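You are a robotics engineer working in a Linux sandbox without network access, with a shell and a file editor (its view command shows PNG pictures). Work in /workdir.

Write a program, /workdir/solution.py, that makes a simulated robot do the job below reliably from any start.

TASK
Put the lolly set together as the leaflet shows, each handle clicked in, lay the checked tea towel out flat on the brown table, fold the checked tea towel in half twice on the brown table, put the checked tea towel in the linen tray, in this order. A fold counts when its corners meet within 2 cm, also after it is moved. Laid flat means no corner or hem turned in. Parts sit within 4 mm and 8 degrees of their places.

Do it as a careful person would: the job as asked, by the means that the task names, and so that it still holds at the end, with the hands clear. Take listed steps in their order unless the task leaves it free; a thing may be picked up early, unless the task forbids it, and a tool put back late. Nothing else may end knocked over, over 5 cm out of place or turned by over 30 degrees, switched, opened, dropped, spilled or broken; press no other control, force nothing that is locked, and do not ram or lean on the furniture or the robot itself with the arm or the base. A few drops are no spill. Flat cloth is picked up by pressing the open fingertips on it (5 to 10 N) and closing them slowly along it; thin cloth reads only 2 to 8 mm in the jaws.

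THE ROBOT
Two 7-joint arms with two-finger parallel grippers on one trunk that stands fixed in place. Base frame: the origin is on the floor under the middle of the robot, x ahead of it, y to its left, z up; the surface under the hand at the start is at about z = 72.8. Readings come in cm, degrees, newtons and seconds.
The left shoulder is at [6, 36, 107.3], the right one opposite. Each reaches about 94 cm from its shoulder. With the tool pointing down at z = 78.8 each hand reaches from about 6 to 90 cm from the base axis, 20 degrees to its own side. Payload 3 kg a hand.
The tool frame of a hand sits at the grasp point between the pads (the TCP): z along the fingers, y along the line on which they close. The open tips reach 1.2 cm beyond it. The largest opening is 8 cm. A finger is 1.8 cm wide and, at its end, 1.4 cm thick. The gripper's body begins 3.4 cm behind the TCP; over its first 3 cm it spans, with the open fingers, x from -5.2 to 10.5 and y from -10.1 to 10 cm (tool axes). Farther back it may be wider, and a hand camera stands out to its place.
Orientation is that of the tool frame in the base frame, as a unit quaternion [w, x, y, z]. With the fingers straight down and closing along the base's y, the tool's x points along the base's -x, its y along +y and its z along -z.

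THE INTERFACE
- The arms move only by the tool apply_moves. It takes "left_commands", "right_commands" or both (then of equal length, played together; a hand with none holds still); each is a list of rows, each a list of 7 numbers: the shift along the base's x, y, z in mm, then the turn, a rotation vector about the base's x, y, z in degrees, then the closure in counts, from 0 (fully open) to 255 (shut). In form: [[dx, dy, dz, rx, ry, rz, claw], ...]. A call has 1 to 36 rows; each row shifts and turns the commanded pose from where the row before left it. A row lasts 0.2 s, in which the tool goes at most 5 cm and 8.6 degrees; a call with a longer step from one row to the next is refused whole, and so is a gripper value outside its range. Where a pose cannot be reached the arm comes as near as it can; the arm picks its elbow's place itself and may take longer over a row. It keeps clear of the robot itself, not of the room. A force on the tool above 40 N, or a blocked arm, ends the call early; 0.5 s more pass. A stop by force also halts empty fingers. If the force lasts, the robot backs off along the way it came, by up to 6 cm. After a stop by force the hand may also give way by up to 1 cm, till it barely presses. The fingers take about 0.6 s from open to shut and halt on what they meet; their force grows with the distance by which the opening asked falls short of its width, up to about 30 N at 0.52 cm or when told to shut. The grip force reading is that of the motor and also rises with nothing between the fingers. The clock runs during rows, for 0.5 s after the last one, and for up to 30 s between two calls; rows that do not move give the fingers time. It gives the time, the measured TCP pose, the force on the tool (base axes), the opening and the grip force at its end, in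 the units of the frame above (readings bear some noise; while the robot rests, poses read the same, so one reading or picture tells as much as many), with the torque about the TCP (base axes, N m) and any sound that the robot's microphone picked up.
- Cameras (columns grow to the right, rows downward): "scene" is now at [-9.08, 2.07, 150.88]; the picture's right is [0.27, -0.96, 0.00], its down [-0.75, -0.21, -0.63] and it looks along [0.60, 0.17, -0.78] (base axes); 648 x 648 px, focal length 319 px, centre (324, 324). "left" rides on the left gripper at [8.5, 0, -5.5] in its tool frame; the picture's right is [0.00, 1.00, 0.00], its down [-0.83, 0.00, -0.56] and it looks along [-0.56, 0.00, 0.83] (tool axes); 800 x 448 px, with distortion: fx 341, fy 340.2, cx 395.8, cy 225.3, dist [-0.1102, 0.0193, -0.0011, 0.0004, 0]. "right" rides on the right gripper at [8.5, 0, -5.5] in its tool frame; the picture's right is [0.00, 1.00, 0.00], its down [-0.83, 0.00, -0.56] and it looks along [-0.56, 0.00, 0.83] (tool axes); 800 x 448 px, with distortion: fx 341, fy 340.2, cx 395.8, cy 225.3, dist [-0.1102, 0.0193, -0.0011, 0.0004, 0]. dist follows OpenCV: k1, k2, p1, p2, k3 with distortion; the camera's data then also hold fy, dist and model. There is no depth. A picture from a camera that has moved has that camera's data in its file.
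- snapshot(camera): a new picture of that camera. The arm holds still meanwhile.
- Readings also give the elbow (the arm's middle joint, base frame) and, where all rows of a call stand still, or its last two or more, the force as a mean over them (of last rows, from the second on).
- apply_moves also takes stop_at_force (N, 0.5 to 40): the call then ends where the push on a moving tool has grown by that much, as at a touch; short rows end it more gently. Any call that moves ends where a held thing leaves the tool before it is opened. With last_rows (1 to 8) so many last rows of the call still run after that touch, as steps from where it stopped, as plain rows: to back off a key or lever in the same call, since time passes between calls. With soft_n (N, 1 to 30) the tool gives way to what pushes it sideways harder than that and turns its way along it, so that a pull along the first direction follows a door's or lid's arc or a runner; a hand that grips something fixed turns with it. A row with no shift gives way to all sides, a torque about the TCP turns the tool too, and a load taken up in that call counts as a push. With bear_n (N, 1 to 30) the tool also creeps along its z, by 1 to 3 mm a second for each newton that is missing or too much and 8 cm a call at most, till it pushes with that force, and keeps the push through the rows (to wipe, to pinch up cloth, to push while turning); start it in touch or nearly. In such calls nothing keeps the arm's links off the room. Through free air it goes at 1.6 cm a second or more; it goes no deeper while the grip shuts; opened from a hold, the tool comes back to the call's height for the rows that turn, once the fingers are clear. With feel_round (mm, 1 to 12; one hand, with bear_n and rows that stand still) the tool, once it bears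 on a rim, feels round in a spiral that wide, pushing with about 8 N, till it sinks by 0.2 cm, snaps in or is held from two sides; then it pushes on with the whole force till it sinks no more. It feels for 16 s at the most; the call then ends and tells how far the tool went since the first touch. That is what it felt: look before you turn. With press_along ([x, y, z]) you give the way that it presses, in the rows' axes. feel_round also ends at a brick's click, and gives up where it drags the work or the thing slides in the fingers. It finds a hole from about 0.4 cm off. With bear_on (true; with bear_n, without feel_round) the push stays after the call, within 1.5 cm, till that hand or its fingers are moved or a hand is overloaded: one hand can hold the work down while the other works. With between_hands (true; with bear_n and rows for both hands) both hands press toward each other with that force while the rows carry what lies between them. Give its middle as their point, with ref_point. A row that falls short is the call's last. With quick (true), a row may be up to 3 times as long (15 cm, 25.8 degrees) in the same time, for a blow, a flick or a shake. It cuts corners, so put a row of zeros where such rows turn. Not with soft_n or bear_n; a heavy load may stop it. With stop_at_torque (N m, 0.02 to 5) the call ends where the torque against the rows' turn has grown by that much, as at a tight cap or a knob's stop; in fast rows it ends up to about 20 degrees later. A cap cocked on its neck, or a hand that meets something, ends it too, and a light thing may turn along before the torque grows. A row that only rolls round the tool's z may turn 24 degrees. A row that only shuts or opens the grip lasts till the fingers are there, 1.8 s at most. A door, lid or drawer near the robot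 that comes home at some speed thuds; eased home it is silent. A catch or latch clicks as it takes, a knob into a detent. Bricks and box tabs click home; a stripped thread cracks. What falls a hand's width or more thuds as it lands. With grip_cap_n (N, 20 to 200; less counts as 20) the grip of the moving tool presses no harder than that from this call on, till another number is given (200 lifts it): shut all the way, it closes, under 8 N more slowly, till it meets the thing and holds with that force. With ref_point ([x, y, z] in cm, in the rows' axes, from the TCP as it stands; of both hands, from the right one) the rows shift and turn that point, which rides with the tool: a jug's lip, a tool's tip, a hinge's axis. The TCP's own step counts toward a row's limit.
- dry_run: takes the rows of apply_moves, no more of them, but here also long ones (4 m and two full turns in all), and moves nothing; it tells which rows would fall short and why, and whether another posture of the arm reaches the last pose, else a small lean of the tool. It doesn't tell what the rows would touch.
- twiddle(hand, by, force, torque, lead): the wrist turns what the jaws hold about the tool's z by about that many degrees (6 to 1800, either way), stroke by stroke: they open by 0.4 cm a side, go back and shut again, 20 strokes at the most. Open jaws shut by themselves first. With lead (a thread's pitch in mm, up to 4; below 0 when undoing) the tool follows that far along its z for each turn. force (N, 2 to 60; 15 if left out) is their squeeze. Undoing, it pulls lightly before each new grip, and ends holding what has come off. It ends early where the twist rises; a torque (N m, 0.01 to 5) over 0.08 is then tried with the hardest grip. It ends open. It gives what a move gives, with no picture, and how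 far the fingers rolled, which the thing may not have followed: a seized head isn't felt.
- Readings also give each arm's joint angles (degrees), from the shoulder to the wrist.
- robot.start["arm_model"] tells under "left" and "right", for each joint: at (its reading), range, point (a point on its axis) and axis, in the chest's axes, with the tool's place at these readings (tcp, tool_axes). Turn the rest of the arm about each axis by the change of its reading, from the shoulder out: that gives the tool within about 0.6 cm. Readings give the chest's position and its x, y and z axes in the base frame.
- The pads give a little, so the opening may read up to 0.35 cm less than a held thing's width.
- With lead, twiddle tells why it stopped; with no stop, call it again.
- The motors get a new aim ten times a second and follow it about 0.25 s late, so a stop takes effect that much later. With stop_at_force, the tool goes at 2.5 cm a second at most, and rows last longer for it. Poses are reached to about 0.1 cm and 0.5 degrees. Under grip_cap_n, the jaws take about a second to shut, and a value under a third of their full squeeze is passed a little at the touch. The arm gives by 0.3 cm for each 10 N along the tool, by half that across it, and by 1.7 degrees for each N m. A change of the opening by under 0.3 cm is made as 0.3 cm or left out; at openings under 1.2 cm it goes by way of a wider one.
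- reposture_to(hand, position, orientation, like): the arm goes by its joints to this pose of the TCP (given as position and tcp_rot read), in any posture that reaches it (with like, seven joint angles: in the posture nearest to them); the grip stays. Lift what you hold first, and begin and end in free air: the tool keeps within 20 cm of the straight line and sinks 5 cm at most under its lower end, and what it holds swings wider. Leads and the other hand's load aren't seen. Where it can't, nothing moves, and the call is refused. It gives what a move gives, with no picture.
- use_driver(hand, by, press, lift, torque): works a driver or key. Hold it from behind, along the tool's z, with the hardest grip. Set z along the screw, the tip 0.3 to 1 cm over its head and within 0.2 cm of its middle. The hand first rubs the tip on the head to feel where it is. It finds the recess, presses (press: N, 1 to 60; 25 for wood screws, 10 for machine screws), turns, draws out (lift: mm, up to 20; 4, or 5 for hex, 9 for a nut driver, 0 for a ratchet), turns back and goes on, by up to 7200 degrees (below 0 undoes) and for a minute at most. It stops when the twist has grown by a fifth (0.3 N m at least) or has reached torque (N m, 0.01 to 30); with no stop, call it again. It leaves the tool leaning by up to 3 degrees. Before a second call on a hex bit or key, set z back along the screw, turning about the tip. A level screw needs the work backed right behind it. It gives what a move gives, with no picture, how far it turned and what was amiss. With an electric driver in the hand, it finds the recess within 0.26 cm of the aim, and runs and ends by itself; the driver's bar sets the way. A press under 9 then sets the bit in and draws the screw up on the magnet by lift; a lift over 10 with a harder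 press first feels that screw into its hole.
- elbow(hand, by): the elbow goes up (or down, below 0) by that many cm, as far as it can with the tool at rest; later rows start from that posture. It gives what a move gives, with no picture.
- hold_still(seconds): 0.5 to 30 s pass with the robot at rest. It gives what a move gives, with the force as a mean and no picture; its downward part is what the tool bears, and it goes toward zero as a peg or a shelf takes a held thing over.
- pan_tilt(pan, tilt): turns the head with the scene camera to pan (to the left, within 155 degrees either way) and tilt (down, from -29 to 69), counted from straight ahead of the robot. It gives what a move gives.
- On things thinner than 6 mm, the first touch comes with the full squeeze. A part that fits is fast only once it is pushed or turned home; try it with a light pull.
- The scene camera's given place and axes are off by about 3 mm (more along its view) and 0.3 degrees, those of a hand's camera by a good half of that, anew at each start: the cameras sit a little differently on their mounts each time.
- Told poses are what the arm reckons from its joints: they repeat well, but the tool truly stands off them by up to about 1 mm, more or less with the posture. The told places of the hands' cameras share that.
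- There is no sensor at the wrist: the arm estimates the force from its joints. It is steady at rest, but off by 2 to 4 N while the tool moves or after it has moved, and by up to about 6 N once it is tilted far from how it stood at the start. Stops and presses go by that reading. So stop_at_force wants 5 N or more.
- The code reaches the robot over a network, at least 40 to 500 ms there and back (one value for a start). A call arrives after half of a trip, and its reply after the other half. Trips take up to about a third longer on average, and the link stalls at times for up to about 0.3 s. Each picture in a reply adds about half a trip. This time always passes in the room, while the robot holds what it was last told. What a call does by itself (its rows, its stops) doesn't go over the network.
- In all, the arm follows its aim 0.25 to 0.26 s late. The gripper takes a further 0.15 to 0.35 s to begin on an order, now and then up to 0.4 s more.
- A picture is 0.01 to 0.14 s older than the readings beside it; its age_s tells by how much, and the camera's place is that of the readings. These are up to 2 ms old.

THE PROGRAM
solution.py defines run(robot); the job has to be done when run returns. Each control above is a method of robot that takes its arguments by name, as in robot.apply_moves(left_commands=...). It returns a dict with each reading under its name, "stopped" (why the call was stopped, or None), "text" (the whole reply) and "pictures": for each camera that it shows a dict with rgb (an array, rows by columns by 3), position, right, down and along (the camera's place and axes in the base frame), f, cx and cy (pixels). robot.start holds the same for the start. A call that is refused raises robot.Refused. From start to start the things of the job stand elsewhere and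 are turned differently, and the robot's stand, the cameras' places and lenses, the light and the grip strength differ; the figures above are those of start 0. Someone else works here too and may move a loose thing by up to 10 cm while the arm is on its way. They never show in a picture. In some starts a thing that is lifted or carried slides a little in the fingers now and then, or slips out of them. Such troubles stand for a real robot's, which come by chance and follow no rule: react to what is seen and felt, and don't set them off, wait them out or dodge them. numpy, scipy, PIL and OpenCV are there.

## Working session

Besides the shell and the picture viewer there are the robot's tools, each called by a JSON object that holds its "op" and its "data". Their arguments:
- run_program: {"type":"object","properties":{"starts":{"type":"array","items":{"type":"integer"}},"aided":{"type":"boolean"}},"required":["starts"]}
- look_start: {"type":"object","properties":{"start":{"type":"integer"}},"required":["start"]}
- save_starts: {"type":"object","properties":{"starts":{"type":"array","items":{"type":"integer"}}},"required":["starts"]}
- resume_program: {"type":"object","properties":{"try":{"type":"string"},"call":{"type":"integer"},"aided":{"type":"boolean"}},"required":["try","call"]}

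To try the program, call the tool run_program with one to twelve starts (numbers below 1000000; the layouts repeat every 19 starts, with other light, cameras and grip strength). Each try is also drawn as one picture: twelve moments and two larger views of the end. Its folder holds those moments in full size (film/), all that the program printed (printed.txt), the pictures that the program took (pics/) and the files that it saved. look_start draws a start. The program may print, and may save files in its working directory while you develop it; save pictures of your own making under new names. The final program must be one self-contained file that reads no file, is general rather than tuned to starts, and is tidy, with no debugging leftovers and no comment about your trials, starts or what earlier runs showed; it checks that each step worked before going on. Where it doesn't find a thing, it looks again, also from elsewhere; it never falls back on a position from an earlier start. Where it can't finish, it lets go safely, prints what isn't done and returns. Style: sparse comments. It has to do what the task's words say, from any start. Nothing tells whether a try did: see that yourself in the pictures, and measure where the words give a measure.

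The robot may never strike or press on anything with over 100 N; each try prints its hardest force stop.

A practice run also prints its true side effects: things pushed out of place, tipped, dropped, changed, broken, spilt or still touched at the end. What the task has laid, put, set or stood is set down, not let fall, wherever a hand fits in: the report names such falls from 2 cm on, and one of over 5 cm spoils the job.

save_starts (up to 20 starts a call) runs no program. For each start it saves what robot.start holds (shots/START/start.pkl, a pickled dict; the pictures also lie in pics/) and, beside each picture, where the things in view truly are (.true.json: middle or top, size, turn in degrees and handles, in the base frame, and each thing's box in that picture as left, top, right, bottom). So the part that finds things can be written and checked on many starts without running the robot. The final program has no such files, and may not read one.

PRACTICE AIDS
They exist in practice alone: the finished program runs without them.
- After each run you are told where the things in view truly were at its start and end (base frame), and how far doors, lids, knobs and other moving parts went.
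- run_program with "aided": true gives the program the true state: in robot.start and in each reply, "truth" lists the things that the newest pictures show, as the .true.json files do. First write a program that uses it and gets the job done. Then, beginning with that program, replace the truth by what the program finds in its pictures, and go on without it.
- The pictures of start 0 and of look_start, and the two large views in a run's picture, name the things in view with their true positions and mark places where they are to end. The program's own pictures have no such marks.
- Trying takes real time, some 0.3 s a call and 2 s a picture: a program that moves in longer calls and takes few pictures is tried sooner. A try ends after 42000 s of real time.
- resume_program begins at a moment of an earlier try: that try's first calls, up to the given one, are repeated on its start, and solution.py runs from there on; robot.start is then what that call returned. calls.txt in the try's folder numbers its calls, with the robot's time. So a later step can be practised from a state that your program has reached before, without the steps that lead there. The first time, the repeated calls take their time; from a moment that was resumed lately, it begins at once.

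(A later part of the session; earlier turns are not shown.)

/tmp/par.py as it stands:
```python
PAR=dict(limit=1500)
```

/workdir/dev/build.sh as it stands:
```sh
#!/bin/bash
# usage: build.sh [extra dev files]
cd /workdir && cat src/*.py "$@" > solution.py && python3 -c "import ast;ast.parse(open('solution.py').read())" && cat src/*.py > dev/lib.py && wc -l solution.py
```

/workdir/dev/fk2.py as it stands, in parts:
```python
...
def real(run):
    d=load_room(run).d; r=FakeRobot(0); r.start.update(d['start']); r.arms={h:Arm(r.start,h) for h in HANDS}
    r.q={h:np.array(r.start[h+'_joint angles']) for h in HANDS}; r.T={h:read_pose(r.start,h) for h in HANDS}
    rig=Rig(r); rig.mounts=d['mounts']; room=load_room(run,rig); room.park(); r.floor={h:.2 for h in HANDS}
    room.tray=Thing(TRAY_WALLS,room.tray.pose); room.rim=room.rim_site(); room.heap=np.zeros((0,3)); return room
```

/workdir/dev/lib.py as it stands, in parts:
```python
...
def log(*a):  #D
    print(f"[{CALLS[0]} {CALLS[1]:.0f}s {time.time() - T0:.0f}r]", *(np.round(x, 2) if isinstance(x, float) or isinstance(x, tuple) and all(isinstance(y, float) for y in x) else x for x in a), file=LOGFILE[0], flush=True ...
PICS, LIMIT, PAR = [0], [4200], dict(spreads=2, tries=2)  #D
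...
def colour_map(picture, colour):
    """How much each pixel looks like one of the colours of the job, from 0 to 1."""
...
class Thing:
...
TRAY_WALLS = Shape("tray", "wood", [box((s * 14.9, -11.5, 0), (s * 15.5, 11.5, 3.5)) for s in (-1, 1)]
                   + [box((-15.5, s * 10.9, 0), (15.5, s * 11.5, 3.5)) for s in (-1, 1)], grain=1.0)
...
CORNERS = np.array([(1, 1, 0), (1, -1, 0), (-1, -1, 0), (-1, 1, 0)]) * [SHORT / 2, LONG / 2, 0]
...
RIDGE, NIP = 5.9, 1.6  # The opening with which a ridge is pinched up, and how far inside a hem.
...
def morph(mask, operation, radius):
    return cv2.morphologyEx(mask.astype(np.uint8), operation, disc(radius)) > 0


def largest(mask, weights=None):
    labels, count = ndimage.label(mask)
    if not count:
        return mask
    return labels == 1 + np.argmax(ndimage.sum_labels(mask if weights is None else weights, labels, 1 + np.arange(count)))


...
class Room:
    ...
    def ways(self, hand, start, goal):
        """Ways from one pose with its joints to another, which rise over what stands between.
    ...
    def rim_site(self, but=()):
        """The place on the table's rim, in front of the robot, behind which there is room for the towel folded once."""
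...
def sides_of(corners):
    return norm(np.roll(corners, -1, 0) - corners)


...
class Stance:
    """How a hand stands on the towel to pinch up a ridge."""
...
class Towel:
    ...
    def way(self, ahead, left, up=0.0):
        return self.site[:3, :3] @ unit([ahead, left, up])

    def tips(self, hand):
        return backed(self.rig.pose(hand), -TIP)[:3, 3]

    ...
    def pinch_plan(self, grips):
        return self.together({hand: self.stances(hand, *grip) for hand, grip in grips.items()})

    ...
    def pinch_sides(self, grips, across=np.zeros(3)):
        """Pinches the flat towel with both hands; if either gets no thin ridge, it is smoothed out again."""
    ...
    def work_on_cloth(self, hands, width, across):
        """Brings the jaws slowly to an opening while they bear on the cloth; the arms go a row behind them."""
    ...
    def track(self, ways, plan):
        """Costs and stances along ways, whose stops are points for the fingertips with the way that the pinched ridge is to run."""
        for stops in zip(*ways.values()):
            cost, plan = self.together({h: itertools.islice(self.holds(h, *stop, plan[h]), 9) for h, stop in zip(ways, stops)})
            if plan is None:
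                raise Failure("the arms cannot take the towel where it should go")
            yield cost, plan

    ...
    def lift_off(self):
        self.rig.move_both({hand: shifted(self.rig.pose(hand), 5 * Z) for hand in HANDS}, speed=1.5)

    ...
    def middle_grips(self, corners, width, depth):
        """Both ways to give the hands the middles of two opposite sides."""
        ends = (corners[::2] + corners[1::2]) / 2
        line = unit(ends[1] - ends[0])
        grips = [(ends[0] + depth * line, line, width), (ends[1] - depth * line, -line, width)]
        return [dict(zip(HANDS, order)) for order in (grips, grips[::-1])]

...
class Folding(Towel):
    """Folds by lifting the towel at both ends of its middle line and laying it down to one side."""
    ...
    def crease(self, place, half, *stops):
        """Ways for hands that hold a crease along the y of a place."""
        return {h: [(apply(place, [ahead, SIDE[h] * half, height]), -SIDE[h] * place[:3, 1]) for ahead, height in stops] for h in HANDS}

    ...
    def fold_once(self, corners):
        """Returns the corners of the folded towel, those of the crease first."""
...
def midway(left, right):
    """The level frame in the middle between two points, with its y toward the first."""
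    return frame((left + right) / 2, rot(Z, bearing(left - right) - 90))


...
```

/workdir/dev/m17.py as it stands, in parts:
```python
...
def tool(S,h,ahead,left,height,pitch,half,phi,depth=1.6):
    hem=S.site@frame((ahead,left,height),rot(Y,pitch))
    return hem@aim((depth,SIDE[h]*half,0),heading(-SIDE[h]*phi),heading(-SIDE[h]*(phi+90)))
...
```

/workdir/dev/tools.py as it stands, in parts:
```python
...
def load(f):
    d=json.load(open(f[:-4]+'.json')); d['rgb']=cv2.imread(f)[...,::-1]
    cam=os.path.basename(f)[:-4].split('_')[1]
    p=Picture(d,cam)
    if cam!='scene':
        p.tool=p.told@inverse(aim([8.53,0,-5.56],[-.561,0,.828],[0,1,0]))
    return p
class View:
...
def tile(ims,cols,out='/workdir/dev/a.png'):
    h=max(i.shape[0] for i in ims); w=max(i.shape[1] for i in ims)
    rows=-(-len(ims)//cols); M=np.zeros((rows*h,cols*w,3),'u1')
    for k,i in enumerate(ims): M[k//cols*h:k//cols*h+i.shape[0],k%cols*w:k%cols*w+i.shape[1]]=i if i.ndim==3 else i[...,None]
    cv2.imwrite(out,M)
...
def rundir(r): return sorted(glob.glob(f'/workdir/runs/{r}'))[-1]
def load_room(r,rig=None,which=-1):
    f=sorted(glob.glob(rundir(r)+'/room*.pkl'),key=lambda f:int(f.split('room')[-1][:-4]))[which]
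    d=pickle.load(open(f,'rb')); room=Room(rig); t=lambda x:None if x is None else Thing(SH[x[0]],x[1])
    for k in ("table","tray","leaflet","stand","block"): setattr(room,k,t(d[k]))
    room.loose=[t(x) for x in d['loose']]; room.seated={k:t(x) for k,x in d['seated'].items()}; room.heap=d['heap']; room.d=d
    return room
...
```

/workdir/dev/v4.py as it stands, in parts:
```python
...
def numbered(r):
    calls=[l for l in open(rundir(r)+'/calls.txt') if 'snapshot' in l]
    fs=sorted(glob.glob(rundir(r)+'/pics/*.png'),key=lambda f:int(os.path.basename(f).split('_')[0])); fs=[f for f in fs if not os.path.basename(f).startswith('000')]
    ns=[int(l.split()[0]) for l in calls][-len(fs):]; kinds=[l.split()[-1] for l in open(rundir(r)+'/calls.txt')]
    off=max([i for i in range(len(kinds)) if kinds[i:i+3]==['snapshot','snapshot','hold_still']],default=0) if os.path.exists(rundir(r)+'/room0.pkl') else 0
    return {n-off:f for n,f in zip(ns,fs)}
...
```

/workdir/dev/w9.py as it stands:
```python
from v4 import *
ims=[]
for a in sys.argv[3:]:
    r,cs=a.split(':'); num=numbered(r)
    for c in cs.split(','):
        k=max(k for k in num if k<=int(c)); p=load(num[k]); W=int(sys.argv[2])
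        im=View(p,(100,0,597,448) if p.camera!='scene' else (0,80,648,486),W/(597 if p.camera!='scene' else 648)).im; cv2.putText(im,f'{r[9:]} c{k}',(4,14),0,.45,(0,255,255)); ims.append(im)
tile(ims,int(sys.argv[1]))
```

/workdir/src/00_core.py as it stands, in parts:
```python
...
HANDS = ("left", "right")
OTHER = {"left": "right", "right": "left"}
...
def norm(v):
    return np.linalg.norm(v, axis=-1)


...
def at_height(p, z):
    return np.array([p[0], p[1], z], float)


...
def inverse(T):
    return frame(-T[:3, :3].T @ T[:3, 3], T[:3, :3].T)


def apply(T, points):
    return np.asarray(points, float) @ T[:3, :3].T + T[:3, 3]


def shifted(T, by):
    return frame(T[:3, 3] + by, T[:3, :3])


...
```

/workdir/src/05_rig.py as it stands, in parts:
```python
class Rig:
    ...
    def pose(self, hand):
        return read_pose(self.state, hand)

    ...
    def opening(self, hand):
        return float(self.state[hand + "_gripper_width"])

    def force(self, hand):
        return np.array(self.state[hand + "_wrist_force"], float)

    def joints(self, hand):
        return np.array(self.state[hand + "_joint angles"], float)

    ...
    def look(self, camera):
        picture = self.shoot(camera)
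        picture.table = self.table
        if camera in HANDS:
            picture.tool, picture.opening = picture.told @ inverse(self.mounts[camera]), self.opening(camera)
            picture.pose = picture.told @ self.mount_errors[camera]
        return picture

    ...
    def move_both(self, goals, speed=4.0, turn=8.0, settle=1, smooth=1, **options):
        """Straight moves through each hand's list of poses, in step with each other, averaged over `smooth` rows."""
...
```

```bash
cd /workdir; for s in 31 34 22 33; do echo == $s; grep -E "up 1|FOLD1|at rim|shut|down |let go|PACKET|FOLD2|inside|TRAY|END|below|place " runs/111_start$s/log.txt | grep -v "put down" | sed -E 's/ [0-9]+s [0-9]+r//' | cut -c1-190 | head -22; done
```

```text
== 31
[470] place [5.1  8.91] 75
[481] up 1 -20.6,-16.4,3.7 13.1,-27.0,3.5 14.4,-24.7,3.7 -20.1,-16.3,3.5 03:0.5(0.5,0.1,-0.1) 12:2.7(1.4,2.3,0.1) [0.29, 0.29]
[492] FOLD1 -18.4,-9.6,0.7 16.0,-18.6,0.3 16.9,-17.8,0.0 -17.9,-9.5,0.3 03:0.6(0.5,0.1,-0.3) 12:1.2(0.9,0.8,-0.3) [6.0, 6.02]
[495] below [-12.3   15.06 -19.26  -9.85] | -19.1,-9.6,0.7 15.3,-18.9,0.3 16.2,-18.1,0.0 -18.6,-9.5,0.3 03:0.6(0.5,0.1,-0.3) 12:1.2(0.9,0.8,-0.3) [0.0, 0.0]
[503] at rim -24.7,-9.6,-0.7 10.8,-10.1,0.3 11.4,-9.0,0.0 -24.2,-9.3,-0.7 03:0.5(0.5,0.3,0.0) 12:1.2(0.6,1.0,-0.3) [0.0, 0.0]
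[512] shut -24.4,-8.9,3.2 10.1,-10.1,0.5 10.6,-9.2,0.0 -24.0,-8.8,2.7 03:0.7(0.4,0.1,-0.6) 12:1.1(0.5,0.9,-0.4) [0.29, 0.29]
[521] below [-20.05  14.39 -18.65 -11.42] | -9.1,-9.2,13.5 -17.6,-11.3,0.0 -18.5,-10.2,0.2 -8.9,-9.1,12.8 03:0.7(0.2,0.1,-0.7) 12:1.5(-0.9,1.1,0.2) [0.27, 0.29]
[524] below [-19.62  14.34 -18.48 -11.62] | -14.5,-10.6,7.3 -17.6,-11.3,0.0 -18.5,-10.2,0.2 -14.3,-10.5,6.7 max 8.2 [0.27, 0.29]
[526] down -16.2,-10.9,4.5 -17.7,-11.3,0.0 -18.6,-10.2,0.2 -15.9,-10.9,3.8 max 4.9 [0.27, 0.29]
[528] let go -16.2,-10.9,4.5 -17.7,-11.3,0.0 -18.6,-10.2,0.2 -15.9,-10.9,3.8 max 4.9 [4.05, 3.97]
[530] PACKET [18.84 19.03] 26.4 | -17.8,-11.4,1.0 -17.7,-11.3,0.0 -18.6,-10.2,0.2 -17.7,-11.2,0.5 max 1.6 [4.05, 3.97]
[533] below [-19.77  14.45 -18.57 -11.6 ] | -17.8,-11.4,1.0 -17.7,-11.3,0.0 -18.6,-10.2,0.2 -17.7,-11.2,0.5 max 1.6 [0.0, 0.0]
[541] at rim -24.0,-9.8,1.0 -23.8,-9.7,-0.5 -24.7,-8.6,-0.2 -24.0,-9.5,0.7 max 1.7 [0.0, 0.0]
[543] FOLD2 -24.0,-9.8,1.0 -23.8,-9.7,-0.5 -24.7,-8.6,-0.2 -24.0,-9.5,0.7 max 1.7 [0.0, 0.0]
[561] shut -24.0,-9.3,2.7 -23.9,-9.3,2.0 -24.5,-8.0,2.7 -23.9,-9.2,2.2 max 1.6 [0.49, 0.78]
[568] inside 3.4,29.7,18.5 3.5,29.7,17.8 2.9,30.9,18.5 3.5,29.8,18.0 max 1.5 [0.44, 0.44]
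[571] down -6.7,28.1,4.7 -6.8,28.0,4.0 -7.2,29.3,4.8 -6.7,28.3,4.2 max 1.5 [0.44, 0.49]
[573] let go -6.7,28.1,4.7 -6.8,28.0,4.0 -7.2,29.3,4.8 -6.7,28.3,4.2 max 1.5 [4.05, 4.03]
[575] PACKET [17.19 16.92] 26.6 | -9.4,27.3,1.5 -8.7,27.4,0.7 -9.9,28.4,0.8 -9.4,27.5,1.0 max 1.7 [4.05, 4.03]
[577] TRAY -9.4,27.3,1.5 -8.7,27.4,0.7 -9.9,28.4,0.8 -9.4,27.5,1.0 max 1.7 [4.05, 4.03]
[587] END 10.3,33.9,1.5 10.6,34.6,0.7 9.1,33.9,0.8 10.1,33.9,1.0 max 1.6 [3.19, 4.03]
== 34
[503] place [2.95 7.96] 69
[514] up 1 7.8,-28.4,3.8 -24.8,-15.1,3.4 -25.3,-14.5,3.5 8.1,-27.3,3.4 03:1.2(0.3,1.1,-0.4) 12:0.8(-0.5,0.6,0.1) [0.25, 0.25]
[525] FOLD1 11.4,-19.9,0.2 -21.9,-7.8,0.2 -22.1,-7.1,0.1 11.5,-19.4,0.1 03:0.5(0.0,0.5,-0.1) 12:0.8(-0.3,0.8,-0.1) [6.03, 6.0]
[528] below [-17.39  17.21 -23.41  -7.56] | 10.7,-19.0,0.2 -22.9,-7.7,0.2 -23.2,-6.9,0.1 10.7,-18.5,0.1 03:0.5(0.0,0.5,-0.1) 12:0.8(-0.3,0.8,-0.1) [0.0, 0.0]
[536] at rim 5.7,-21.4,0.3 -29.2,-15.7,0.2 -29.6,-15.0,-0.7 5.7,-21.0,0.1 03:0.5(0.0,0.4,-0.2) 12:1.2(-0.4,0.6,-0.9) [0.0, 0.0]
[545] shut 4.7,-21.3,0.3 -28.6,-15.3,2.9 -28.7,-14.6,3.0 4.8,-20.9,0.1 03:0.4(0.2,0.3,-0.2) 12:0.7(-0.1,0.7,0.1) [0.32, 0.35]
[554] below [-23.23   8.49 -23.79 -17.96] | -23.4,-17.9,0.0 -13.9,-16.7,12.6 -14.0,-16.0,12.7 -23.6,-17.6,0.2 03:0.4(-0.2,0.3,0.2) 12:0.7(-0.1,0.7,0.1) [0.25, 0.28]
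[557] below [-23.19   7.47 -23.67 -18.42] | -23.5,-17.9,0.0 -19.3,-17.9,6.6 -19.5,-17.2,6.8 -23.6,-17.6,0.2 max 7.9 [0.25, 0.28]
[559] down -24.2,-18.0,0.0 -20.9,-18.4,3.8 -21.1,-17.7,3.9 -24.3,-17.7,0.2 max 5.0 [0.25, 0.28]
[561] let go -24.2,-18.0,0.0 -20.9,-18.4,3.8 -21.1,-17.7,3.9 -24.3,-17.7,0.2 max 5.0 [4.03, 3.96]
[563] PACKET [18.8  18.94] 27.0 | -24.2,-18.0,0.0 -22.7,-18.6,0.6 -23.1,-17.8,0.5 -24.4,-17.7,0.2 max 2.0 [4.03, 3.96]
[566] below [-23.17   8.04 -24.39 -18.76] | -24.2,-18.0,0.0 -22.7,-18.6,0.6 -23.1,-17.8,0.5 -24.4,-17.7,0.2 max 2.0 [0.0, 0.0]
[574] at rim -29.3,-15.0,-1.0 -28.1,-15.6,0.7 -28.5,-14.9,0.6 -29.5,-14.7,-0.8 max 2.3 [0.0, 0.0]
[577] FOLD2 -29.3,-15.0,-1.0 -28.1,-15.6,0.7 -28.5,-14.9,0.6 -29.5,-14.7,-0.8 max 2.3 [0.0, 0.0]
[596] shut -28.8,-14.5,3.0 -28.2,-15.3,2.4 -28.3,-14.6,2.5 -28.9,-14.3,3.3 max 1.5 [0.46, 0.48]
[605] TRAY -5.3,-19.1,0.0 1.5,-19.8,2.6 -0.8,-18.7,1.3 -1.4,-19.1,0.7 max 7.4 [5.98, 5.98]
[615] END -5.3,-19.1,0.0 1.5,-19.8,2.6 -0.8,-18.7,1.3 -1.4,-19.1,0.7 max 7.4 [3.2, 5.98]
== 22
[430] place [ 5.15 -4.22] -51
[441] up 1 -1.7,30.6,3.9 -28.3,7.9,4.7 -30.6,8.3,6.2 -2.6,29.8,3.6 03:1.2(-0.9,-0.8,-0.3) 12:2.8(-2.3,0.4,1.5) [0.27, 0.24]
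[452] FOLD1 3.8,22.9,0.0 -22.2,-1.1,0.0 -23.1,-1.5,1.3 1.9,22.9,0.5 03:2.0(-1.9,0.1,0.5) 12:1.7(-0.9,-0.5,1.3) [6.05, 5.98]
[456] below [-24.34  -1.62  -6.28 -19.63] | 2.4,23.4,0.0 -23.0,-1.1,0.0 -23.9,-1.6,1.3 0.5,23.5,0.5 03:2.0(-1.9,0.0,0.5) 12:1.7(-0.9,-0.5,1.3) [0.0, 0.0]
[464] at rim 5.3,10.1,0.0 -29.3,3.6,-0.2 -30.7,3.7,0.7 3.7,11.1,0.5 03:2.0(-1.6,1.0,0.5) 12:1.7(-1.4,0.1,0.9) [0.0, 0.0]
[473] shut 4.9,9.9,0.0 -29.3,3.3,1.6 -30.3,3.4,3.0 3.3,10.9,0.5 03:2.0(-1.6,1.0,0.5) 12:1.7(-1.0,0.1,1.4) [0.31, 0.34]
[482] below [-26.1    4.59 -20.61 -20.84] | -25.9,2.4,0.0 -14.4,6.1,11.8 -15.1,6.2,13.3 -24.7,4.7,0.0 03:2.5(1.1,2.3,0.0) 12:1.7(-0.7,0.1,1.5) [0.27, 0.27]
[485] below [-26.37   4.48 -20.1  -20.68] | -26.0,2.4,0.0 -21.1,5.0,5.8 -21.8,5.2,7.2 -24.8,4.7,0.0 max 8.7 [0.27, 0.27]
[487] down -26.5,2.3,0.0 -23.3,4.5,2.9 -24.0,4.7,4.4 -25.5,4.4,0.3 max 5.6 [0.27, 0.27]
[489] let go -26.5,2.3,0.0 -23.3,4.5,2.9 -24.0,4.7,4.4 -25.5,4.4,0.3 max 5.6 [3.94, 3.94]
[491] PACKET [19.74 18.88] 26.4 | -26.6,2.2,0.0 -24.8,4.6,0.2 -25.0,4.4,2.0 -25.5,4.5,0.0 max 3.3 [3.94, 3.94]
[494] TRAY -26.6,2.2,0.0 -24.8,4.6,0.2 -25.0,4.4,2.0 -25.5,4.5,0.0 max 3.3 [3.94, 3.94]
[495] END -26.6,2.2,0.0 -24.8,4.6,0.2 -25.0,4.4,2.0 -25.5,4.5,0.0 max 3.3 [3.94, 3.94]
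== 33
[561] place [ 7.93 10.89] 60
[572] up 1 7.5,-24.8,3.8 -22.9,-7.4,3.9 -24.6,-6.9,6.2 6.1,-24.0,3.5 03:1.7(-1.4,0.8,-0.3) 12:2.9(-1.6,0.5,2.3) [0.25, 0.23]
[583] FOLD1 12.8,-17.2,0.4 -18.4,-0.2,0.2 -19.0,2.2,0.5 10.5,-17.2,0.3 03:2.3(-2.3,0.1,-0.1) 12:2.5(-0.7,2.4,0.3) [6.03, 5.98]
[586] TRAY 12.7,-17.3,0.4 -18.5,-0.2,0.2 -19.1,2.2,0.5 10.4,-17.2,0.3 03:2.3(-2.3,0.1,-0.1) 12:2.5(-0.7,2.4,0.3) [6.03, 5.98]
[587] END 12.7,-17.3,0.4 -18.5,-0.2,0.2 -19.1,2.2,0.5 10.4,-17.2,0.3 03:2.3(-2.3,0.1,-0.1) 12:2.5(-0.7,2.4,0.3) [6.03, 5.98]
```

```bash
cd /workdir; cat > dev/t7.py <<'E'
import re,glob,sys,numpy as np
np.set_printoptions(precision=1,suppress=True,linewidth=200)
P=lambda s,n:np.array([[float(v) for v in t.split(',')] for t in re.findall(r'(?<![\(\d,.-])'+','.join([r'-?\d+\.\d']*n)+r'(?![,\d\)])',s)])
for f in sorted(glob.glob('/workdir/runs/*_start*/log.txt')):
    if int(f[14:17])<int(sys.argv[1]): continue
    m=p=u=None
    for l in open(f):
        if 'measured' in l and u is None: m=l
        if '] pinch' in l: p=l
        if 'up 1' in l: u=l
        if 'FOLD1' in l and u and p:
            try:
                e=''
                if m:
                    M=P(m.split('sides')[0],2); T=P(m.split('|')[1].split('tcp')[0],3)[:,:2]
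                    M=M[[np.argmin(np.linalg.norm(M-t,axis=1)) for t in T]]
                    e=np.array([((M[a]+M[b]-T[a]-T[b])/2)@(T[b]-T[a])/np.linalg.norm(T[b]-T[a]) for a,b in((0,3),(1,2))]),np.array([np.linalg.norm(T[b]-T[a]) for a,b in((0,3),(1,2))]),'far' if T[1,0]>T[0,0] else 'near'
                print(f[14:-8].replace('_start','/'),*e,p.split('lean')[1].strip().replace(' ',''),P(u.split('03:')[0],3)[[0,3,1,2],2],re.findall(r'\d\d:(\d\.\d)',l))
            except Exception as x: pass
            u=m=None
E
python3 dev/t7.py 70 | tail -50
```

```text
074/13 [0.1 0. ] [51.4 51.2] near [(0,0),(12,0)][0.26,0.26] [3.4 3.3 3.5 3.5] ['0.6', '0.8']
099/12 [0.  0.2] [51.3 50.9] far [(12,0),(0,0)][0.24,0.22] [3.7 3.8 3.5 3.4] ['0.9', '1.1']
099/13 [0.1 0. ] [51.5 51. ] far [(0,0),(12,0)][0.26,0.31] [3.4 5.  1.5 5.3] ['1.8', '3.8']
099/14 [-0.   0.1] [51.3 50.3] far [(12,0),(0,0)][0.23,0.21] [5.5 1.8 5.3 3.4] ['3.8', '2.5']
099/15 [0.3 0. ] [51.1 51.2] far [(12,0),(12,0)][0.26,0.24] [6.4 3.6 3.4 3.8] ['3.6', '3.1']
111/22 [-0.3  0.4] [50.9 50.6] near [(0,0),(24,0)][0.27,0.24] [3.9 3.6 4.7 6.2] ['2.0', '1.7']
111/24 [0.5 0.2] [50.6 51. ] near [(0,0),(0,0)][0.22,0.22] [3.5 3.8 3.5 3.4] ['0.7', '0.7']
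111/31 [-0.1 -0.2] [51.5 50.8] far [(12,0),(0,0)][0.29,0.29] [3.7 3.5 3.5 3.7] ['0.6', '1.2']
111/33 [0.1 0.2] [50.5 49.9] near [(12,0),(0,0)][0.31,0.23] [3.8 3.5 3.9 6.2] ['2.3', '2.5']
111/34 [-0.5 -0.1] [50.8 50.7] near [(0,0),(0,0)][0.25,0.25] [3.8 3.4 3.4 3.5] ['0.5', '0.8']
```

```bash
cd /workdir/dev; cat v8.py; grep -h "up 1" ../runs/099_start1[345]/log.txt | cut -c1-30; cat > t8.py <<'E'
from v4 import *
ims=[]
for r in sys.argv[1:]:
    num=numbered(r); room=load_room(r)
    for l in [l for l in open(rundir(r)+'/log.txt') if 'up 1' in l][:1]:
        p=load(num[int(l[1:].split()[0])]); m=largest(morph(colour_map(p,'check')>.5,cv2.MORPH_CLOSE,5)); c=np.argwhere(m).mean(0)
        im=View(p,(int(c[1]-100),int(c[0]-75),200,150),2.6).im; cv2.putText(im,r,(4,14),0,.45,(0,255,255)); ims.append(im)
tile(ims,3)
E
python3 t8.py 111_start22 111_start33 099_start15 099_start13 099_start14 111_start31
```

```text
# v8.py cols zoom run:call ..: scene zoom round the towel
import sys; A=sys.argv[1:]; sys.argv=['x']
from v4 import *
ims=[]
for a in A[2:]:
    r,n=a.split(':'); n=int(n); num=numbered(r); p=load(num[max(k for k in num if k<=n)])
    m=colour_map(p,'check')>.5; m=largest(morph(m,cv2.MORPH_CLOSE,5)); c=np.argwhere(m).mean(0)[::-1]
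    im=View(p,(int(c[0]-100),int(c[1]-70),200,140),float(A[1])).im if p.camera=='scene' else View(p,(80,0,640,448),float(A[1])/3.2).im
    cv2.putText(im,r[9:]+' c%d'%n,(4,14),0,.5,(0,255,255)); ims.append(im)
tile(ims,int(A[0]))
[433 1014s 1769r] up 1 -21.3,1
[464 1010s 1692r] up 1 -23.8,-
[445 1102s 1741r] up 1 -27.8,-
```

View /workdir/dev/a.png

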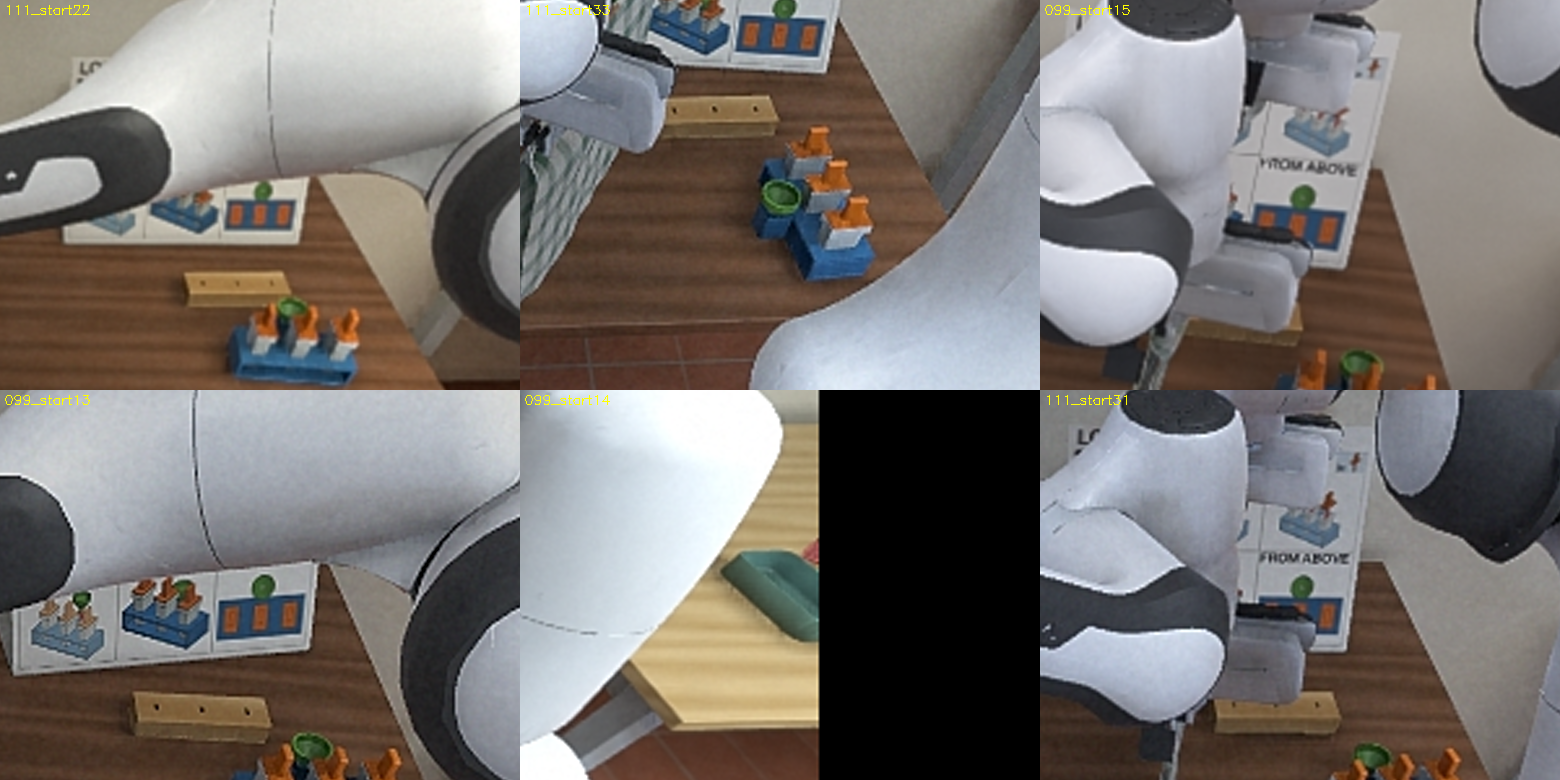

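```bash
cd /workdir/dev; for s in 22 33; do grep -E "measured|IRON|FLAWS|FOLD1" ../runs/111_start$s/log.txt | sed -E 's/ [0-9]+s [0-9]+r//; s/measured.*sides/sides/; s/\|.*//' | cut -c1-110 | head -14; done; grep -n snapshot ../runs/111_start22/calls.txt | awk -F: '$1>420&&$1<454{printf $1" "}'; grep -n snapshot ../runs/111_start33/calls.txt | awk -F: '$1>550&&$1<585{printf $1" "}'
```

```text
[400] sides [51.37 19.4  48.86 34.53] lacks [ 0.29  0.92 -0.5  -0.1 ] 
[400] FLAWS [0.87 1.4  2.34 2.34]
[400] IRON 1
[430] sides [51.17 35.19 51.59 35.47] lacks [0.24 0.6  0.56 0.15] 
[430] FLAWS [0.24 0.6  0.56 0.15]
[452] sides [35.14 25.97 36.   26.02] lacks [-0.71 -0.25 -0.13  0.76] 
[452] FOLD1 3.8,22.9,0.0 -22.2,-1.1,0.0 -23.1,-1.5,1.3 1.9,22.9,0.5 03:2.0(-1.9,0.1,0.5) 12:1.7(-0.9,-0.5,1.3)
[32] TROUBLE a move was stopped: stopped in row 4 (right hand): the held thing left the tool; the commanded po
[199] TROUBLE a move was stopped: stopped in row 4 (right hand): the held thing left the tool; the commanded p
[469] sides [49.14 35.11 38.9  30.31] lacks [ 0.12  0.56 -0.84  0.35] 
[469] FLAWS [ 2.06  2.06 12.3  12.3 ]
[469] IRON 1
[501] sides [50.12 34.24 50.87 35.  ] lacks [ 0.07  1.06 -0.12  0.81] 
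[501] FLAWS [1.08 1.16 1.16 0.81]
[501] IRON -1
[531] sides [51.21 35.51 50.11 35.35] lacks [0.54 0.77 0.81 0.04] 
[531] FLAWS [0.54 0.77 1.09 1.09]
[531] IRON 1
[561] sides [51.42 34.98 51.04 34.69] lacks [0.11 0.55 0.84 0.55] 
[561] FLAWS [0.71 0.55 0.84 0.71]
[583] sides [36.33 25.26 36.7  25.61] lacks [ 0.48 -0.44  0.59  0.85] 
424 426 429 430 441 448 451 452 555 557 560 561 572 579 582 583 584 
```

```bash
cd /workdir/dev; sed -i 's/(100,0,597,448) if p.camera/(0,0,800,448) if p.camera/; s/W\/(597 if/W\/(800 if/' w9.py; python3 w9.py 2 800 111_start22:426,429 111_start33:557,560,579,582
```

```text
(no output)
```

View /workdir/dev/a.png

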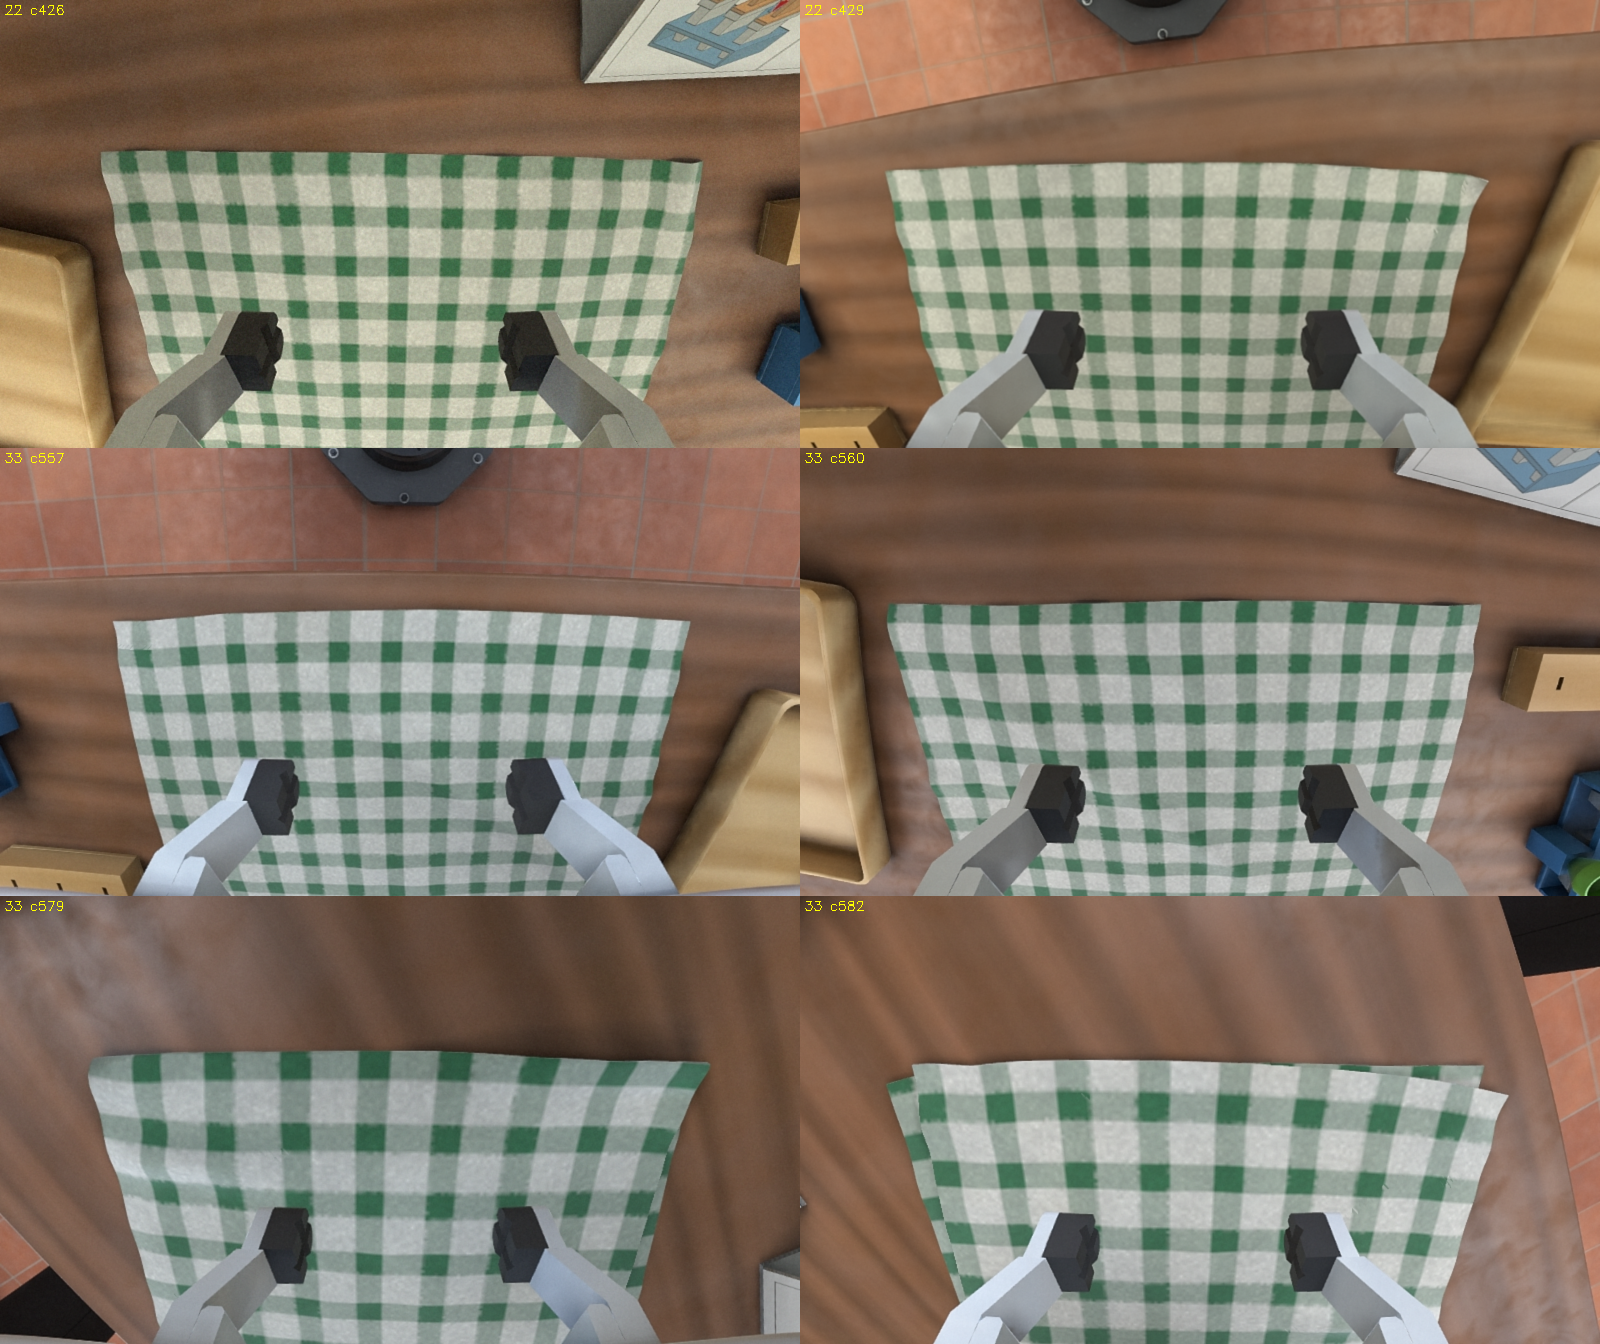

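```bash
cd /workdir/dev; cat > t9.py <<'E'
from fk2 import *
import re
P=lambda s,n:np.array([[float(v) for v in t.split(',')] for t in re.findall(r'(?<![\(\d,.-])'+','.join([r'-?\d+\.\d']*n)+r'(?![,\d\)])',s)])
for r in sys.argv[1:]:
    L=open(rundir(r)+'/log.txt').read().split('\n'); i=next(k for k,l in enumerate(L) if 'up 1' in l); m=[l for l in L[:i] if 'measured' in l][-1]
    room=real(r); F=Folding(room); C=apply(F.site,np.column_stack([P(m.split('sides')[0],2),np.zeros(4)]))
    T=P(L[i].split('03:')[0],3)
    def carry(s,ways,**k):
        tr=list(s.track(ways,{h:Stance(0,s.rig.pose(h),s.rig.joints(h),s.held[h]) for h in ways}))
        for h in HANDS:
            o=[]
            for (_,pl),(pt,ridge) in zip(tr,ways[h]):
                R=pl[h].tool[:3,:3]; n=np.cross(Z,ridge)
                o.append('%3.0f/%3.0f/%3.0f'%(np.degrees(np.arcsin(R[:,2]@ridge)),np.degrees(np.arcsin(R[:,2]@n)),np.degrees(np.arcsin(R[:,0]@n))))
            z=T[np.argsort(norm((apply(F.site,T)-ways[h][-1][0])[:,:2]))[:2],2] if len(o)==4 else ''
            print(r[9:],h[0],s.held[h],*o,z)
        s.rig.move_both({h:[p[h].tool for _,p in tr] for h in ways})
    Folding.carry=carry; Folding.stroke_off=lambda *a:0
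    try: F.fold_once(C)
    except Failure as e: print(r,e)
E
echo "pitch/roll/spin"; python3 t9.py 111_start22 111_start33 111_start24 111_start31 111_start34 099_start15 099_start12 2>&1 | tail -40
```

```text
pitch/roll/spin
22 l 0   0/  0/  0   0/  0/  0   0/  0/  0   0/  0/ -0 [3.9 3.6]
22 r 0  17/ 18/  3   9/  7/  1  10/  6/  1   0/  0/ -0 [4.7 6.2]
22 l 0   0/  0/  0   0/  0/  0  -8/  9/ -1 
22 r 0   0/  0/ -0   0/  0/ -0   0/  0/ -0 
33 l 0   9/ -8/ -1   9/ -7/ -1  10/ -7/ -1  10/ -7/ -1 [3.9 6.2]
33 r 0   0/  0/ -0   0/  0/ -0   0/  0/  0   0/  0/  0 [3.8 3.5]
33 l 0   0/  0/  0   0/  0/  0   0/  0/  0 
33 r 0   0/  0/  0   0/  0/  0  -9/ -8/  1 
24 l 0   0/  0/ -0   0/  0/  0   0/  0/  0   0/  0/  0 [3.5 3.4]
24 r 0   0/  0/  0   0/  0/ -0   0/  0/ -0   0/  0/  0 [3.5 3.8]
24 l 0   0/  0/  0   0/  0/  0   0/  0/  0 
24 r 0   0/  0/  0   0/  0/  0  -7/-10/  1 
31 l 0  10/ -7/ -1  10/ -7/ -1  10/ -7/ -1  10/ -6/ -1 [3.5 3.7]
31 r 0   0/  0/ -0   0/  0/  0   0/  0/ -0   0/  0/  0 [3.5 3.7]
31 l 0   0/  0/  0   0/  0/  0   0/  0/  0 
31 r 0   0/  0/  0  -9/ -8/  1  -9/ -8/  1 
34 l 0   0/  0/  0   0/  0/ -0   0/  0/  0   0/  0/ -0 [3.4 3.5]
34 r 0   0/  0/ -0   0/  0/ -0   0/  0/ -0   0/  0/ -0 [3.4 3.8]
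34 l 0   0/  0/ -0   0/  0/ -0   0/  0/ -0 
34 r 0   0/  0/ -0   0/  0/ -0   0/  0/ -0 
15 l 0  10/ -7/ -1   0/  0/  0   0/  0/  0  10/ -6/ -1 [3.6 6.4]
15 r 0   0/  0/ -0   0/  0/  0   0/  0/ -0   0/  0/  0 [3.4 3.8]
15 l 0   0/  0/ -0   0/  0/ -0   0/  0/ -0 
15 r 0   0/  0/  0   0/  0/  0  -8/ -9/  1 
12 l 0   9/ -8/ -1   9/ -7/ -1  10/ -7/ -1  10/ -6/ -1 [3.8 3.7]
12 r 0   0/  0/  0   0/  0/ -0   0/  0/ -0   0/  0/  0 [3.5 3.4]
12 l 0   0/  0/  0   0/  0/  0   0/  0/  0 
12 r 0   0/  0/  0  -9/ -8/  1  -9/ -8/  1 
```

```bash
cd /workdir/dev; cat bx.sh; cat ctx.py; head -c 600 /tmp/ctx.py; echo; tail -25 y5.py; cat tools.py | grep -n "def top" ; grep -n "def top" -A8 v*.py | head -14
```

```text
#!/bin/bash
# bx.sh xfile "params"
cd /workdir/dev; echo "PAR=dict($2)" > /tmp/par.py; ./build.sh /tmp/ctx.py /tmp/par.py dev/xt.py dev/$1.py >/dev/null
# usage: ctx.py RUNGLOB...  -> writes /tmp/ctx.py with restore(robot); context chosen by the scene camera's focal length
from tools import *
def plain(x):
    if isinstance(x,np.ndarray): return ('nd',x.shape,np.round(x,6).ravel().tolist())
    if isinstance(x,dict): return {k:plain(v) for k,v in x.items()}
    if isinstance(x,(list,tuple)): return type(x)(plain(v) for v in x)
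    if isinstance(x,np.generic): return x.item()
    return x
C={}
for r in sys.argv[1:]:
    fs=glob.glob(rundir(r)+'/pics/*_scene.json'); j=json.load(open(fs[0])); k=json.load(open(glob.glob(rundir(r)+'/pics/*_left.json')[0]))
    C[(j['f'],k['f'],k['cx'])]=plain(load_room(r).d)
print(list(C))
open('/tmp/ctx.py','w').write(f'''
CTX={C!r}
def restore(robot):
    def un(x):
        if isinstance(x,tuple) and len(x)==3 and x[0]=='nd': return np.array(x[2]).reshape(x[1])
        if isinstance(x,dict): return {{k:un(v) for k,v in x.items()}}
        if isinstance(x,(list,tuple)): return type(x)(un(v) for v in x)
        return x
    robot=Spy(robot); a,b=(robot.snapshot(camera=c)["pictures"][c] for c in ("scene","left"))
    d=un(CTX[min(CTX,key=lambda k:norm(np.subtract(k,(a['f'],b['f'],b['cx']))))])
    rig=Rig.__new__(Rig); rig.robot=robot; rig.arms={{h:Arm(d['start'],h) for h in HANDS}}
    rig.mounts,rig.mount_errors=d['mounts'],d['errors']; rig.rest()
    rig.asked={{h:0.0 if rig.state[h+'_finger_force']>10 else rig.opening(h) for h in HANDS}}
    SH={{s.name:s for s in (MOULD,HANDLE,FUNNEL,STAND,BLOCK,TRAY,LEAFLET,TABLE)}}
    room=Room(rig); t=lambda x:None if x is None else Thing(SH[x[0]],x[1])
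    for k in ("table","tray","leaflet","stand","block"): setattr(room,k,t(d[k]))
    room.loose=[t(x) for x in d['loose']]; room.seated={{k:t(x) for k,x in d['seated'].items()}}; room.heap=d['heap']; room.felt=True
    robot.start=d['start']; dump(room,'room0.pkl')
    return room
''')

CTX={(262.9, 341.0, 395.8): {'table': ('table', ('nd', (4, 4), [0.983255, -0.182236, 0.0, 36.899599, 0.182236, 0.983255, 0.0, 5.313391, 0.0, 0.0, 1.0, 72.32, 0.0, 0.0, 0.0, 1.0])), 'tray': ('tray', ('nd', (4, 4), [0.993288, 0.115667, 0.0, 52.940581, -0.115667, 0.993288, 0.0, 55.817899, 0.0, 0.0, 1.0, 72.32, 0.0, 0.0, 0.0, 1.0])), 'leaflet': ('leaflet', ('nd', (4, 4), [0.98364, -0.180144, 0.0, 96.875531, 0.180144, 0.98364, 0.0, -16.598835, 0.0, 0.0, 1.0, 72.32, 0.0, 0.0, 0.0, 1.0])), 'stand': ('stand', ('nd', (4, 4), [0.094045, 0.995567, -0.001536, 61.405027, -0.995555, 0.094051, 0.004926, -35
    see("down")
    if opened > 0:
        self.release(HANDS, opened)
    else:
        _, plan = self.together({h: [s for s in self.stances(h, self.at(end, SIDE[h] * half), self.site[:3, :3] @ loc[h], 0.0) if s.turn == self.held[h]] for h in HANDS})
        rig.move_both({h: shifted(heeled(s.tool, -heel * out[h]), 0.8 * Z) for h, s in plan.items()}, speed=1.0, turn=5.0)
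        for hand in HANDS: rig.probe(hand, shifted(rig.pose(hand), -1.4 * Z), 0.16, 6)
        log("DOWN", np.array([rig.place(h)[2] - s.tool[2, 3] for h, s in plan.items()]))
        self.held.clear()
        rows = {h: [] for h in HANDS}
        for hand in HANDS:
            widths = np.pad(np.linspace(0, -opened, int(2 * w) + 2), (4, 2), "edge")
            for step, rig.asked[hand] in zip(np.diff(widths), widths[2:]):
                rows[hand].append(rig.row(hand, -step / 2 * mover * out[hand]))
        if rig.send(rows, bear_n=6, press_along=[0, 0, -1]): log("SPIKE")
        self.lift_off()
    see("free")
def experiment(room,rig):
    S=Flattening(room); room.tray=Thing(TRAY_WALLS,room.tray.pose)
    for k in PAR["sets"]:
        c=true(S,"before"); l=apply(inverse(S.site),c); S.corners=c[[np.argmax(l@s) for s in np.sign(CORNERS)]]
        log("SIDES", sides_of(S.corners))
        if sides_of(S.corners).min()<34.3: break
        iron3(S,*k); room.park()
    true(S,"SHEET")
v2.py:4:def top(p,c,w=72,h=56,k=8,z=None):
v2.py-5-    u,v=np.meshgrid(np.arange(int(w*k)),np.arange(int(h*k)))
v2.py-6-    P=np.stack([c[0]+h/2-v/k,c[1]+w/2-u/k,np.full(u.shape,z)],-1)
v2.py-7-    px=p.project(P).astype('f4')
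v2.py-8-    return cv2.remap(p.rgb[...,::-1].copy(),px[...,0],px[...,1],cv2.INTER_CUBIC)
v2.py-9-ims=[]
v2.py-10-for n in sys.argv[2].split(','):
v2.py-11-    p=load(glob.glob(rundir(r+'*')+f'/pics/{int(n):03d}_*.png')[0])
v2.py-12-    if not ims:
--
v3.py:4:def top(p,c,w=72,h=56,k=8,z=None,yaw=0):
v3.py-5-    u,v=np.meshgrid(np.arange(int(w*k)),np.arange(int(h*k)))
v3.py-6-    L=np.stack([h/2-v/k,w/2-u/k,0*u],-1)@rot(Z,yaw).T
v3.py-7-    P=L+[c[0],c[1],z]
```

```bash
cd /workdir/dev; sed -i "s/rig.mounts,rig.mount_errors=d\['mounts'\],d\['errors'\]; rig.rest()/rig.mounts,rig.mount_errors=d['mounts'],d['errors']; rig.clicked=False; rig.rest()/; s/room.felt=True$/room.felt=True; rig.table=room.table/" ctx.py; python3 ctx.py 103_start3; cat xt.py | tail -12; cat > y7.py <<'E'
def experiment(room,rig):
    S=Folding(room); room.tray=Thing(TRAY_WALLS,room.tray.pose); room.rim=room.rim_site()
    def corners():
        rig.look("scene"); c=np.array([t for t in rig.robot.truth if t["name"]=="checked tea towel"][0]["own_corners"]); return c
    c=corners(); order=[np.argmax(apply(inverse(S.site),c)@s) for s in np.sign(CORNERS)]
    def tell2(tag):
        c=corners()[order]; rig.look("left"); rig.look("right")
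        far=max(HANDS,key=lambda h:S.tips(h)[0])
        log(tag,"far",norm(c[:2]-S.tips(far)),"near",norm(c[[3,2]]-S.tips(OTHER[far])),"z",c[:,2]-room.z,[rig.opening(h) for h in HANDS],rig.force("left"),rig.force("right"))
    for n,(e,w) in enumerate(PAR["sets"]):
        c=np.array([at_height(p,room.z) for p in corners()[order]]); log("SIDES",sides_of(c))
        grips=min(S.middle_grips(c+e*S.way(0,1),w,NIP),key=lambda g:S.pinch_plan(g)[0])
        if not S.pinch_sides(grips): continue
        tell2(f"PINCHED {e} {w}")
        if n==len(PAR["sets"])-1: break
        S.held.clear(); rig.move_both({h:shifted(rig.pose(h),-0.7*Z) for h in HANDS},speed=0.3); S.work_on_cloth(HANDS,w+1,np.zeros(3)); S.lift_off()
    start,half=midway(grips["left"][0],grips["right"][0]),norm(grips["left"][0]-grips["right"][0])/2
    for z in (6,14,27.5):
        S.carry(S.crease(start,half,(0,z)),speed=2.0,smooth=3); tell2(f"LIFT {z}")
    for d in (0.3,0.6,-1.0):
        S.carry(S.crease(start,half+d,(0,z)),speed=2.0,smooth=3); tell2(f"TAUT {d}")
E
./bx.sh y7 "sets=[(0,5.9),(.35,5.9),(-.35,5.9),(.7,5.9),(.5,5.9)]"
```

```text
[(262.9, 341.0, 395.8)]

def show(rig,tag,hs=HANDS):
    for h in ([hs] if isinstance(hs,str) else hs): log(tag,h,rig.place(h),rig.force(h),rig.opening(h),rig.state[h+'_finger_force'])
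    if extra(rig): log('     ',extra(rig))
def run(robot):
    import traceback
    global T0; LIMIT[0]=1e9; room=restore(robot); T0=time.time(); LIMIT[0]=PAR.get("limit",900)
    try: experiment(room,room.rig)
    except Exception as e: log(*[l.strip()[:150] for l in traceback.format_exc().splitlines() if "File" in l or not l.startswith(" ")][-4:]); print('EXC',repr(e)[:80])
```

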